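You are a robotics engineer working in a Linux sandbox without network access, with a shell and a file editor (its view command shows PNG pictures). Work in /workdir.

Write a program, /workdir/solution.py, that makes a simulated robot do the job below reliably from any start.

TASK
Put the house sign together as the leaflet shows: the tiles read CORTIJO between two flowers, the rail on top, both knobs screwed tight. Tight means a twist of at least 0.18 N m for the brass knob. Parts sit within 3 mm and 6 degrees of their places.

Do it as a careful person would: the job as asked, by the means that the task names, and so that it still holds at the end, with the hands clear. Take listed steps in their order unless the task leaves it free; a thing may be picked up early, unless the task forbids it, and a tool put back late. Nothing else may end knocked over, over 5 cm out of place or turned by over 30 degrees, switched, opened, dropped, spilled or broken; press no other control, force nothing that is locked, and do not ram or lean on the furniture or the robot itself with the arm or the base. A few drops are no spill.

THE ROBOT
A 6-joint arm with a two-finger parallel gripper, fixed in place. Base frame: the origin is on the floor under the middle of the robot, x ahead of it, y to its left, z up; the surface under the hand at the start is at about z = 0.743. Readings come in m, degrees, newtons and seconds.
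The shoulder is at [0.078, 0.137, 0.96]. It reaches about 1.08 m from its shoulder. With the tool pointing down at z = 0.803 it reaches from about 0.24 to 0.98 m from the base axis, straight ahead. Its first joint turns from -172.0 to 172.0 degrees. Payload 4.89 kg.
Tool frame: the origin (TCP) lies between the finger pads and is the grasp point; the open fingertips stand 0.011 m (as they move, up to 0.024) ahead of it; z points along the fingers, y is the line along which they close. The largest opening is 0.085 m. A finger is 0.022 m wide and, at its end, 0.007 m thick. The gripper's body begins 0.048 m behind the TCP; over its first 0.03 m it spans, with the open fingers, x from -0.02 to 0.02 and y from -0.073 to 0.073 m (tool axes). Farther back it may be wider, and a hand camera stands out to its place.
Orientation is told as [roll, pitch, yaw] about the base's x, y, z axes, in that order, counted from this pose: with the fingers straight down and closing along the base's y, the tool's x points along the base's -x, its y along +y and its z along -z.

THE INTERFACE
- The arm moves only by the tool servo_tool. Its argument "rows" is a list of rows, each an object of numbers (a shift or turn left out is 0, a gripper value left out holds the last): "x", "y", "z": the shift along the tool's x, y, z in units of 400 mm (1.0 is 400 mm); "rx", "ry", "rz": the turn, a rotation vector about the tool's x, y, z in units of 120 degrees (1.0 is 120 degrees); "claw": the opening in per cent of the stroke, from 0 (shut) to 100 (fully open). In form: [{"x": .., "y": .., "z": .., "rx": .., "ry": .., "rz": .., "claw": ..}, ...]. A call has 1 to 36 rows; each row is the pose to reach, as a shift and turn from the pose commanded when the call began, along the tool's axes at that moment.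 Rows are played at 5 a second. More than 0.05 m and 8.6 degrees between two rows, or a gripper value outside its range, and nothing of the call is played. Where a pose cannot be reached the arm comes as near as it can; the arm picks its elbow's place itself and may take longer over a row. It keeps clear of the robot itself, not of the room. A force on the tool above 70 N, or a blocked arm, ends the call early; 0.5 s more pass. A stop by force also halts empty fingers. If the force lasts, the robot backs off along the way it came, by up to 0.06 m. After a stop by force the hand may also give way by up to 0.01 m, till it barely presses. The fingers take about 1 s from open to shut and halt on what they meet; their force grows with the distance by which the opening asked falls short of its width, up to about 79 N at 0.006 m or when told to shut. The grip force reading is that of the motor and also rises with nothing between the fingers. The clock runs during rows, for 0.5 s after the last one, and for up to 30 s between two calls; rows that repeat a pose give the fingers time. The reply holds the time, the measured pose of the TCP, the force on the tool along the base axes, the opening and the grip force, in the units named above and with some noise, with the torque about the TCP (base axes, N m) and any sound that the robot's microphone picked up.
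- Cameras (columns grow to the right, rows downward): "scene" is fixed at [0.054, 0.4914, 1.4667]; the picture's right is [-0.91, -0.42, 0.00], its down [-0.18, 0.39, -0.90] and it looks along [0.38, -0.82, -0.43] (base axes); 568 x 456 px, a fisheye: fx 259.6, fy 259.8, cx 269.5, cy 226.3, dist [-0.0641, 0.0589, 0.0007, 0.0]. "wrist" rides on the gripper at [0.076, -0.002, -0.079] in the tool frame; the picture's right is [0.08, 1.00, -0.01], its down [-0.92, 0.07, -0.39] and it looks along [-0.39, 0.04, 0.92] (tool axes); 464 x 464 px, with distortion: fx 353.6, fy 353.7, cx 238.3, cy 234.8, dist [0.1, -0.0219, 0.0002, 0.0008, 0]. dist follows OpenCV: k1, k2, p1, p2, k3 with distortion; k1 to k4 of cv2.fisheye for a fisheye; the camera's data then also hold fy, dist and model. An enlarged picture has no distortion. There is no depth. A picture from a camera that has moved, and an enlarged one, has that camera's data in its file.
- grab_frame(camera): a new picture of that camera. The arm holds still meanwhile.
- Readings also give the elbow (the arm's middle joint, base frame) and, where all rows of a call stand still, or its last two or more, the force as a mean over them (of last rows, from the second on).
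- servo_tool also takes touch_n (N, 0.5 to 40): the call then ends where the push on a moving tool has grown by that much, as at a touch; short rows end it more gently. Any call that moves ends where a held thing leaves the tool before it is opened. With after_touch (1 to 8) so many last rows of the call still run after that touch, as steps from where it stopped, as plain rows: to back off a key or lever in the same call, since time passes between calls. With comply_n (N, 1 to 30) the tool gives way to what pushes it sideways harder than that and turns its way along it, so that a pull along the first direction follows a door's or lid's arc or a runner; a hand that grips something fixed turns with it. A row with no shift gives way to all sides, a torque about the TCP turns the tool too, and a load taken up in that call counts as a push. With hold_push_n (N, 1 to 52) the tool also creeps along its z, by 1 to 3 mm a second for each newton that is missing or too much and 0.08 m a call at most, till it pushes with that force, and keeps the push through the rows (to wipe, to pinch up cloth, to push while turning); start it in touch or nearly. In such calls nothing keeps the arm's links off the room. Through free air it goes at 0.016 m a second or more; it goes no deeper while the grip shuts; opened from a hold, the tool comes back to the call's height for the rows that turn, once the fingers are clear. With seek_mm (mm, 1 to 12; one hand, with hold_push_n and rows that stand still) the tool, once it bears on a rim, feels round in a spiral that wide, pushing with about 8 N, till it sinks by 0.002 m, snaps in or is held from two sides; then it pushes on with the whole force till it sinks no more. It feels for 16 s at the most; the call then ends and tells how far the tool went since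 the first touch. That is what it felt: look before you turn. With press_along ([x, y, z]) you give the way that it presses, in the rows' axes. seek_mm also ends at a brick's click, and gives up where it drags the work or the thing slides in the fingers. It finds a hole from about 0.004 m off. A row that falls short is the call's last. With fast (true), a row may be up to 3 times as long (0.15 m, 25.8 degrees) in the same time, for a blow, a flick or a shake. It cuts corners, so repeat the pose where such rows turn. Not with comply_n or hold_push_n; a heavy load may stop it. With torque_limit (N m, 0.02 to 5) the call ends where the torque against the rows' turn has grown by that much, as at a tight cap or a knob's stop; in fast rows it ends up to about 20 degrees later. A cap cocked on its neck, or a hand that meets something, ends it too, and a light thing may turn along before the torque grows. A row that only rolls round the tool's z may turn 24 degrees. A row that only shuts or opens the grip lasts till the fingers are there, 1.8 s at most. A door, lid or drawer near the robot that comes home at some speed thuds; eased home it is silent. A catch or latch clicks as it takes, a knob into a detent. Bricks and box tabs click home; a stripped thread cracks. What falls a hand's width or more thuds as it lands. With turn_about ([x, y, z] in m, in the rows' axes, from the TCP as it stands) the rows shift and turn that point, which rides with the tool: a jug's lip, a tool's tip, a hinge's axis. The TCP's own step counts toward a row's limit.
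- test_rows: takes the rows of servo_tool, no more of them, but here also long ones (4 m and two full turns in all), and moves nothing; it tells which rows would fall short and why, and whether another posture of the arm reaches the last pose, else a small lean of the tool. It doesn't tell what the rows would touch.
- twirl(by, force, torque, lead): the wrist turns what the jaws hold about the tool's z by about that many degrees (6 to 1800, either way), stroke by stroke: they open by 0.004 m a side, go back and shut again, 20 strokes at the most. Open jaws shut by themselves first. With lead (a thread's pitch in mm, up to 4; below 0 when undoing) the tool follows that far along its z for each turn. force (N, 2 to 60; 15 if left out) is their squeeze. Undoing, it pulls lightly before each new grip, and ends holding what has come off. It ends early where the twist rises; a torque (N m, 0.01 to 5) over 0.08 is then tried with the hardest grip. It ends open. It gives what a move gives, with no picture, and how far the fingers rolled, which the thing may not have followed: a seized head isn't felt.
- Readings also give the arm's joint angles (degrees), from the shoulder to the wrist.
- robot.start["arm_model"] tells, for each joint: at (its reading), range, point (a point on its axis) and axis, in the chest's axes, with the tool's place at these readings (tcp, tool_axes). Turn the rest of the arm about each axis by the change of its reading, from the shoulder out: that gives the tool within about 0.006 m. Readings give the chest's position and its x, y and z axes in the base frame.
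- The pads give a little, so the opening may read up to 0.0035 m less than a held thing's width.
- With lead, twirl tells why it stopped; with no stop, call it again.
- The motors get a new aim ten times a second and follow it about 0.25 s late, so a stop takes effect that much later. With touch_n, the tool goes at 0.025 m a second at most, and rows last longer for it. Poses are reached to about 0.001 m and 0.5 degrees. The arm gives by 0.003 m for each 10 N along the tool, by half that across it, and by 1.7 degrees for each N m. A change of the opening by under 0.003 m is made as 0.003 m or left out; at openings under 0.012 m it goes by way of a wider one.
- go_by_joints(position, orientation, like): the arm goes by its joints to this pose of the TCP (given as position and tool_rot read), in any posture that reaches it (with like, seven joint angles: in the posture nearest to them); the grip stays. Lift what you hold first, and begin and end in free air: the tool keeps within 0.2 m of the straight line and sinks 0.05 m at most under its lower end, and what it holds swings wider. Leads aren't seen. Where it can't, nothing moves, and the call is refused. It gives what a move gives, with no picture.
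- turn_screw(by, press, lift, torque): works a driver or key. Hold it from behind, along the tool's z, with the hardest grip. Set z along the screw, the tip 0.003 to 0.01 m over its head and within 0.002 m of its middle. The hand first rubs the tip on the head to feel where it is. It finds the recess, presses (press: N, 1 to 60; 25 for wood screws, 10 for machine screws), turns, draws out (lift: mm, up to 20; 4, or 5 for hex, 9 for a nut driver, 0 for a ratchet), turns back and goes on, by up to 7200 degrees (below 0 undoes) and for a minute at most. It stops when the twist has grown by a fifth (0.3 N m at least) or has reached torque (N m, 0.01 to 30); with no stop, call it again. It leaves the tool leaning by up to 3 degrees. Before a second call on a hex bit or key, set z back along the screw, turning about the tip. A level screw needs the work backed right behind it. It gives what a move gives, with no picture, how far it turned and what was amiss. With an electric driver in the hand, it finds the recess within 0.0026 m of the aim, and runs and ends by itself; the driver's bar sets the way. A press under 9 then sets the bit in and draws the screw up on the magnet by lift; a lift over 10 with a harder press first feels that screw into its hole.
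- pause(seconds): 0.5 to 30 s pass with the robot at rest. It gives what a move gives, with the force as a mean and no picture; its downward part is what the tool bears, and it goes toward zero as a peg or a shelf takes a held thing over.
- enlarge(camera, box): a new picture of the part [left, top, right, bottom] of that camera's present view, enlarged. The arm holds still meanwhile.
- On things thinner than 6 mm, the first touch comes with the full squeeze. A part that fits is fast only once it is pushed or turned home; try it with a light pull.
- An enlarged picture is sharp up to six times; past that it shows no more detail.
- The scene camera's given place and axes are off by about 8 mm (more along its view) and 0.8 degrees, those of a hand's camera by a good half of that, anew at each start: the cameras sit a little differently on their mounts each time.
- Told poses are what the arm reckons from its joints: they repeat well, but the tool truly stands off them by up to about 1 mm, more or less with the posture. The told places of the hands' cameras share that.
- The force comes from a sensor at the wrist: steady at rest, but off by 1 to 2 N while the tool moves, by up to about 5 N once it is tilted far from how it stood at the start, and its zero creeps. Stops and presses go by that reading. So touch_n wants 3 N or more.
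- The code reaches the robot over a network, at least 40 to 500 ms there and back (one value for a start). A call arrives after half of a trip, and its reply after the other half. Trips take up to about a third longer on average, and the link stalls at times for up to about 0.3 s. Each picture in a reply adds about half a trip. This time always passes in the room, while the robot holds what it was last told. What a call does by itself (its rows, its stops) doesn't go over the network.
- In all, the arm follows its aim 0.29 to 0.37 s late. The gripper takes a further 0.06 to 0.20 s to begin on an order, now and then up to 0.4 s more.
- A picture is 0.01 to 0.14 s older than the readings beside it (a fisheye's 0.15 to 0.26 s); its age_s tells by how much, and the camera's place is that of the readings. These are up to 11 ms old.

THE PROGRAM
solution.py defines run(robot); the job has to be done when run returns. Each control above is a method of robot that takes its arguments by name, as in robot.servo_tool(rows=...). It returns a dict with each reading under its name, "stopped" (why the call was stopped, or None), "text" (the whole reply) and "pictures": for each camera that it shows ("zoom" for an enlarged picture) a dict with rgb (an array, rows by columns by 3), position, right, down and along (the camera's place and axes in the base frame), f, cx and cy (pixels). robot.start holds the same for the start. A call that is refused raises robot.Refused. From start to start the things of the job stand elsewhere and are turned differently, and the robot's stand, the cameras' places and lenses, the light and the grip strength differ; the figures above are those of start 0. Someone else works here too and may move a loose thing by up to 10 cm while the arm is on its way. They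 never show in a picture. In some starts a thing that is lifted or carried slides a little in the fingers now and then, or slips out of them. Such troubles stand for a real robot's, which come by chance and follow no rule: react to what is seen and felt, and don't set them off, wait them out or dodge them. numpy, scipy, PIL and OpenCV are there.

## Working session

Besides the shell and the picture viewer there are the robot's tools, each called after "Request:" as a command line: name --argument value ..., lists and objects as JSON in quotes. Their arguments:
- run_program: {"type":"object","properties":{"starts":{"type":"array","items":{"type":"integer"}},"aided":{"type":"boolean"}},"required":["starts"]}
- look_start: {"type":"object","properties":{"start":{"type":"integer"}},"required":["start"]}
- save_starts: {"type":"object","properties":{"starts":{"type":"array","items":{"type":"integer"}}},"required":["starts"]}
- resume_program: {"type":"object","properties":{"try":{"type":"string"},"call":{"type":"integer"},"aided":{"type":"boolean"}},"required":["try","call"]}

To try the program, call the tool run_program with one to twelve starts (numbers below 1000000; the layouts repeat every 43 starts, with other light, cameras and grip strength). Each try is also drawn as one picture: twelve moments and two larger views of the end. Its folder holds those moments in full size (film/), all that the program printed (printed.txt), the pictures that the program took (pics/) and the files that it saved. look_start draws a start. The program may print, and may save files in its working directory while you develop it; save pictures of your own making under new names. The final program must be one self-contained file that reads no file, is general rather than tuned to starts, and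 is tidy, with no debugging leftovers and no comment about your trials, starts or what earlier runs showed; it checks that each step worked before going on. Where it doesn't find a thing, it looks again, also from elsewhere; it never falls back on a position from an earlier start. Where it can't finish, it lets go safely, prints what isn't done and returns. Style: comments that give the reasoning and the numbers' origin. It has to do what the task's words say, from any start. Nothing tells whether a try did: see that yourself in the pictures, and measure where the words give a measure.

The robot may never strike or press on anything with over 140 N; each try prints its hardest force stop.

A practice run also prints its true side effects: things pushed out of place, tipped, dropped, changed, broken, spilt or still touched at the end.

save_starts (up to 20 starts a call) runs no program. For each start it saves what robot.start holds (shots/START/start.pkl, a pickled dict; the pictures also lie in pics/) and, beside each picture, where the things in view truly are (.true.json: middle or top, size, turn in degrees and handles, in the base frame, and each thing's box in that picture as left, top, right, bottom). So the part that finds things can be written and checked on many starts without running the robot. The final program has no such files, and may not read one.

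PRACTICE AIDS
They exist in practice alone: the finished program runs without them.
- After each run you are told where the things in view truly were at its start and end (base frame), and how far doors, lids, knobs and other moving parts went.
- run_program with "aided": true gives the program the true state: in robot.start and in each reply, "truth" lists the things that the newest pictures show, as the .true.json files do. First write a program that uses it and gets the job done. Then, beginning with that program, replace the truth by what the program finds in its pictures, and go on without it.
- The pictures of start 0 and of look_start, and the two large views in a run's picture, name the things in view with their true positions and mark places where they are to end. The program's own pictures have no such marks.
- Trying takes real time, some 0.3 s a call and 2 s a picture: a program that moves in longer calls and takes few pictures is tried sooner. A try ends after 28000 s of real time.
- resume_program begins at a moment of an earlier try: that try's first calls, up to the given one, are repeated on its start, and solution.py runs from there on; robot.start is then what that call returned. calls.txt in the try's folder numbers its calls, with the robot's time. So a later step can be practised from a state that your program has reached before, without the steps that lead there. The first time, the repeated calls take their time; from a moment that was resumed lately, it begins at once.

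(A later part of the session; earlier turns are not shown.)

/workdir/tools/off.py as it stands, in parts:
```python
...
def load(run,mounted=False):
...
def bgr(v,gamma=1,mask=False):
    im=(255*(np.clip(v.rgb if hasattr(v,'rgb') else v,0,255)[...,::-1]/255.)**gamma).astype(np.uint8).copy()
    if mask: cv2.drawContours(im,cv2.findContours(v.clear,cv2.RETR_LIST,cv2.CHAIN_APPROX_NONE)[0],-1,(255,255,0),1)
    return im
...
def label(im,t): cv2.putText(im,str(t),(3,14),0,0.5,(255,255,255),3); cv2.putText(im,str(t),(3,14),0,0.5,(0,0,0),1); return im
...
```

View /tmp/lay1.png

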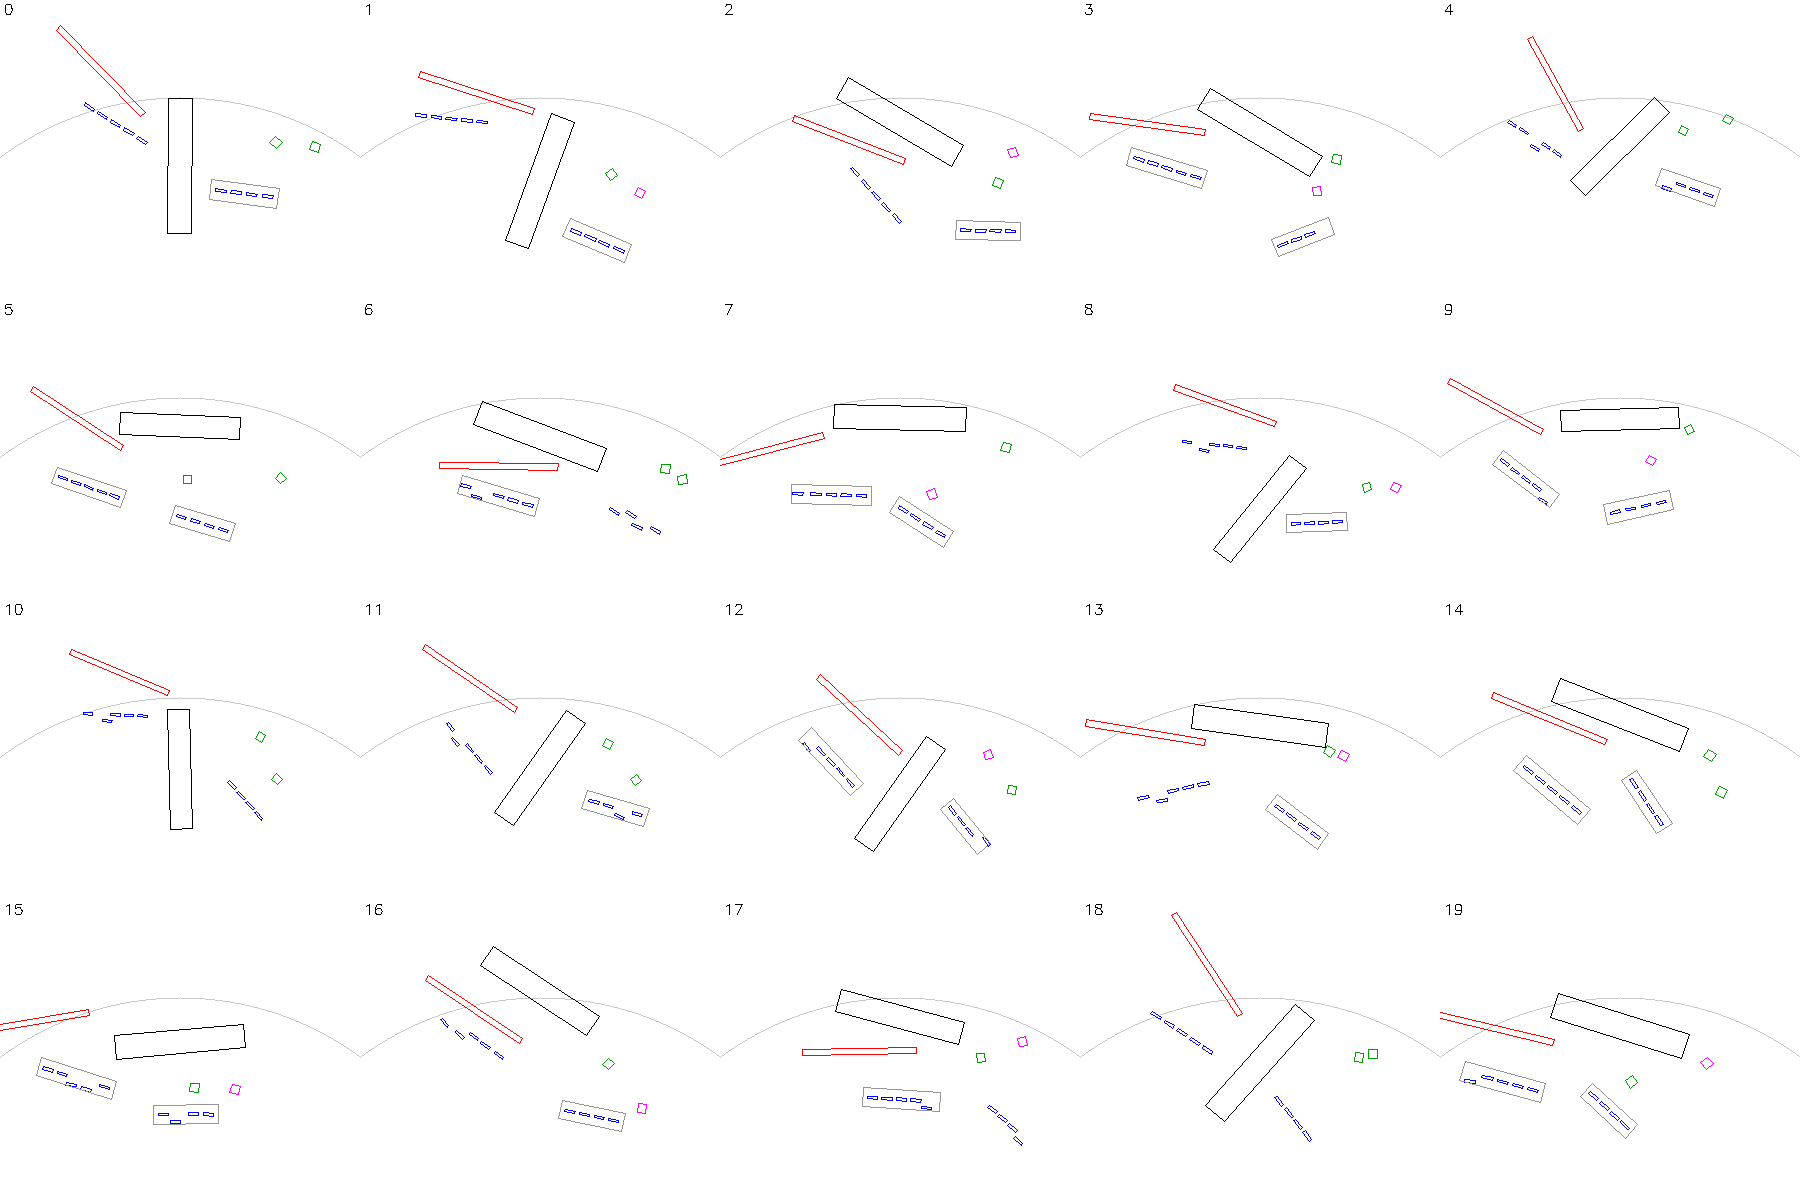

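View /tmp/lay2.png

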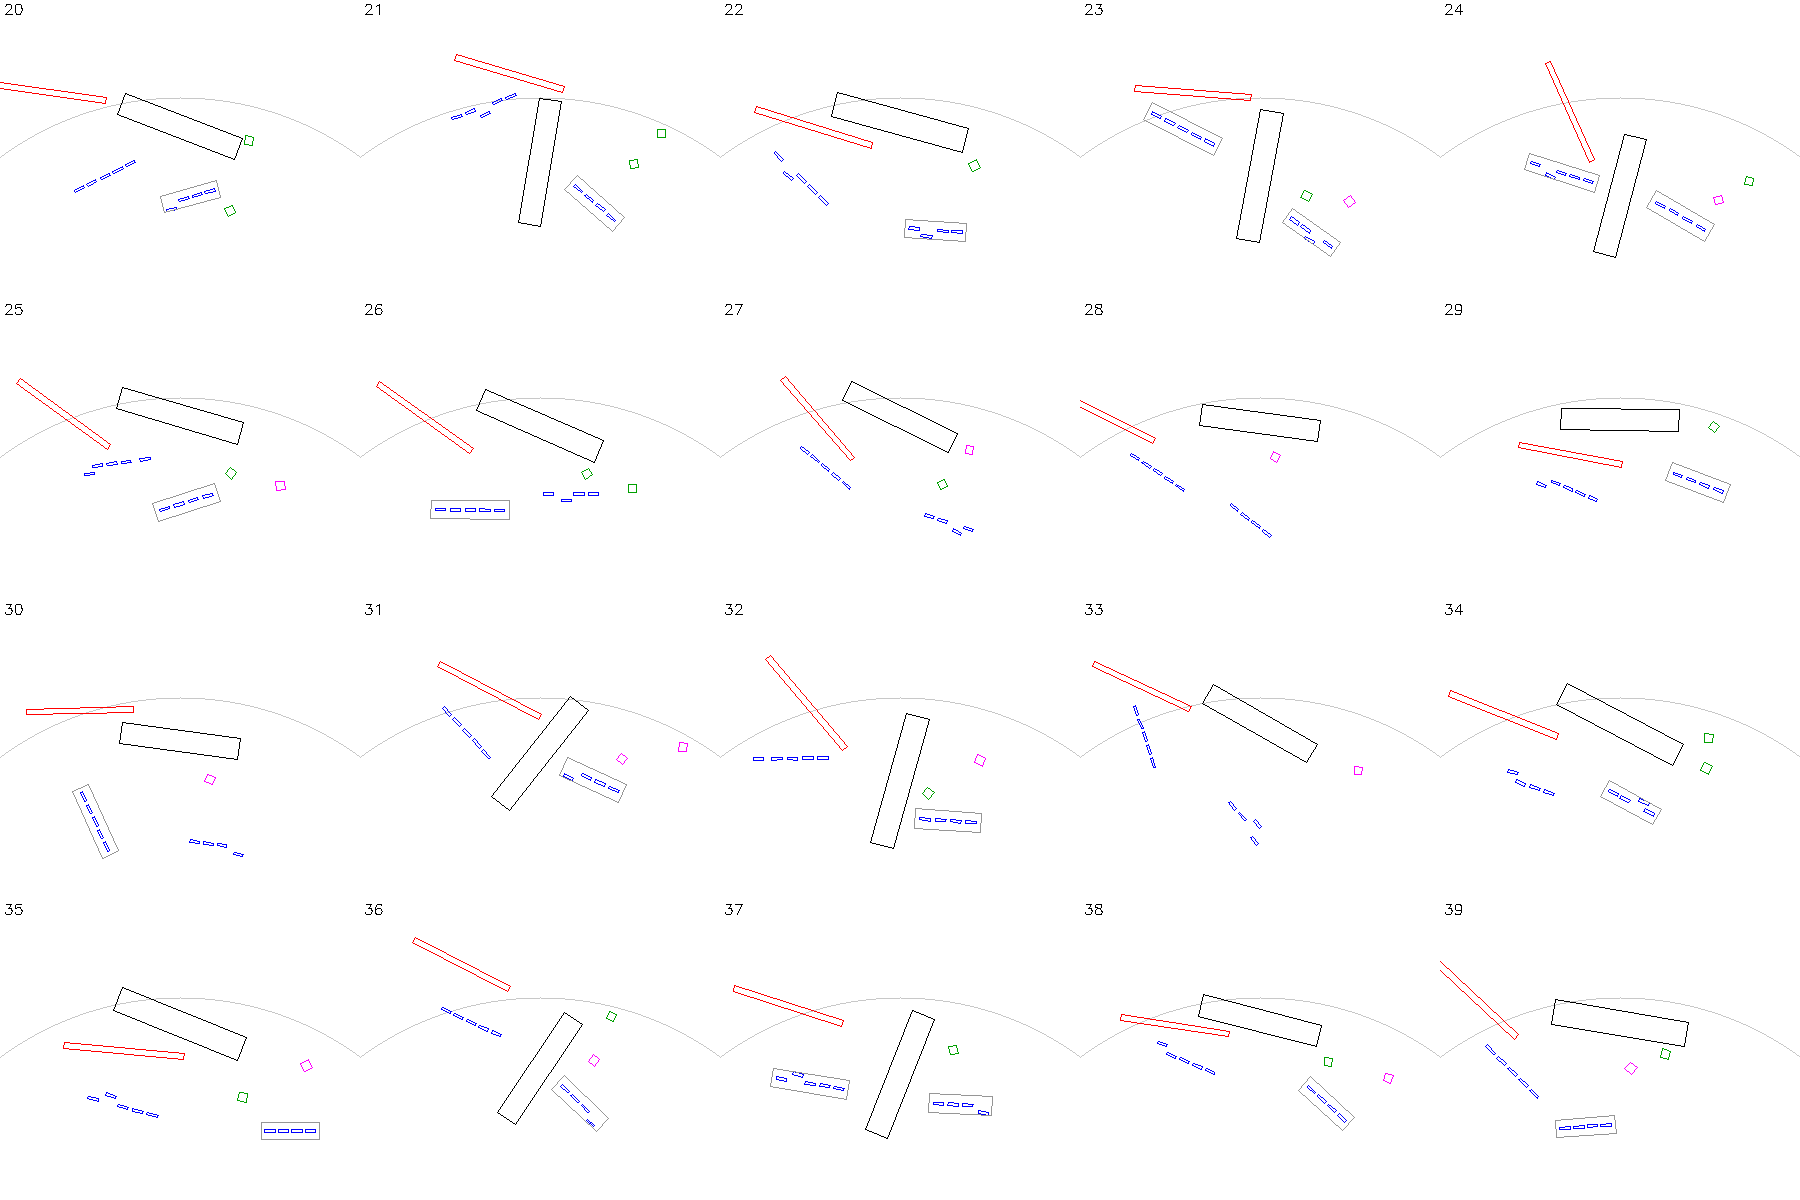

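```bash
cd /workdir && ls runs/012_start6 runs/012_start6/film runs/009_start6/film; cat tools/mont.py; cat > /tmp/a.py <<'E'
import sys; sys.path.insert(0,'/workdir/tools')
from off import *
a,L,V=load('runs/009_start6',True)
ims=[label(bgr(v),v.tag) for v in V if v.tag=='pockets'][:1]+[label(bgr(v),v.tag) for v in V[15:19]]
a,L,V=load('runs/012_start6',True)
seen=set()
for v in V:
    if v.tag not in seen and len(ims)<10: seen.add(v.tag); ims.append(label(bgr(v),v.tag))
ims=[cv2.resize(i,(360,360),interpolation=cv2.INTER_AREA) for i in ims]
cv2.imwrite('/tmp/a.png',np.vstack([np.hstack(ims[:5]),np.hstack(ims[5:10])]))
print(V[0].size)
E
python /tmp/a.py
```

```text
runs/009_start6/film:
00_0s.png
01_20s.png
02_36s.png
03_56s.png
04_82s.png
05_109s.png
06_128s.png
07_153s.png
08_183s.png
09_218s.png
10_244s.png
11_283s.png

runs/012_start6:
calls.txt
film
film.png
pics
printed.txt
shots.pkl
solution.py

runs/012_start6/film:
00_0s.png
01_20s.png
02_45s.png
03_61s.png
04_89s.png
05_116s.png
06_144s.png
07_175s.png
08_216s.png
09_307s.png
10_400s.png
11_467s.png
import sys,cv2,numpy as np
def mont(files,out,cols,scale=1.0):
    ims=[cv2.imread(f) if isinstance(f,str) else f for f in files]
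    h=max(i.shape[0] for i in ims); w=max(i.shape[1] for i in ims)
    rows=(len(ims)+cols-1)//cols
    M=np.zeros((rows*h,cols*w,3),np.uint8)
    for k,i in enumerate(ims):
        M[k//cols*h:k//cols*h+i.shape[0],k%cols*w:k%cols*w+i.shape[1]]=i
    if scale!=1: M=cv2.resize(M,None,fx=scale,fy=scale,interpolation=cv2.INTER_AREA if scale<1 else cv2.INTER_CUBIC)
    cv2.imwrite(out,M)
if __name__=='__main__':
    mont(sys.argv[4:],sys.argv[1],int(sys.argv[2]),float(sys.argv[3]))Traceback (most recent call last):
  File "/tmp/a.py", line 10, in <module>
    cv2.imwrite('/tmp/a.png',np.vstack([np.hstack(ims[:5]),np.hstack(ims[5:10])]))
                             ~~~~~~~~~^^^^^^^^^^^^^^^^^^^^^^^^^^^^^^^^^^^^^^^^^^^
    return _nx.concatenate(arrs, 0, dtype=dtype, casting=casting)
           ~~~~~~~~~~~~~~~^^^^^^^^^^^^^^^^^^^^^^^^^^^^^^^^^^^^^^^
ValueError: all the input array dimensions except for the concatenation axis must match exactly, but along dimension 1, the array at index 0 has size 1800 and the array at index 1 has size 1440
```

View /tmp/a.png

```text
The path /tmp/a.png does not exist. Please provide a valid path.
```

```bash
cd /workdir && sed -i "s#^cv2.imwrite.*#ims+=[cv2.resize(cv2.imread(f),(360,360),interpolation=cv2.INTER_AREA) for f in sorted(glob.glob('runs/012_start6/film/*'))[9:10]]; mont(ims,'/tmp/a.png',5)#" /tmp/a.py && python /tmp/a.py
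```

```text
(464, 464)
```

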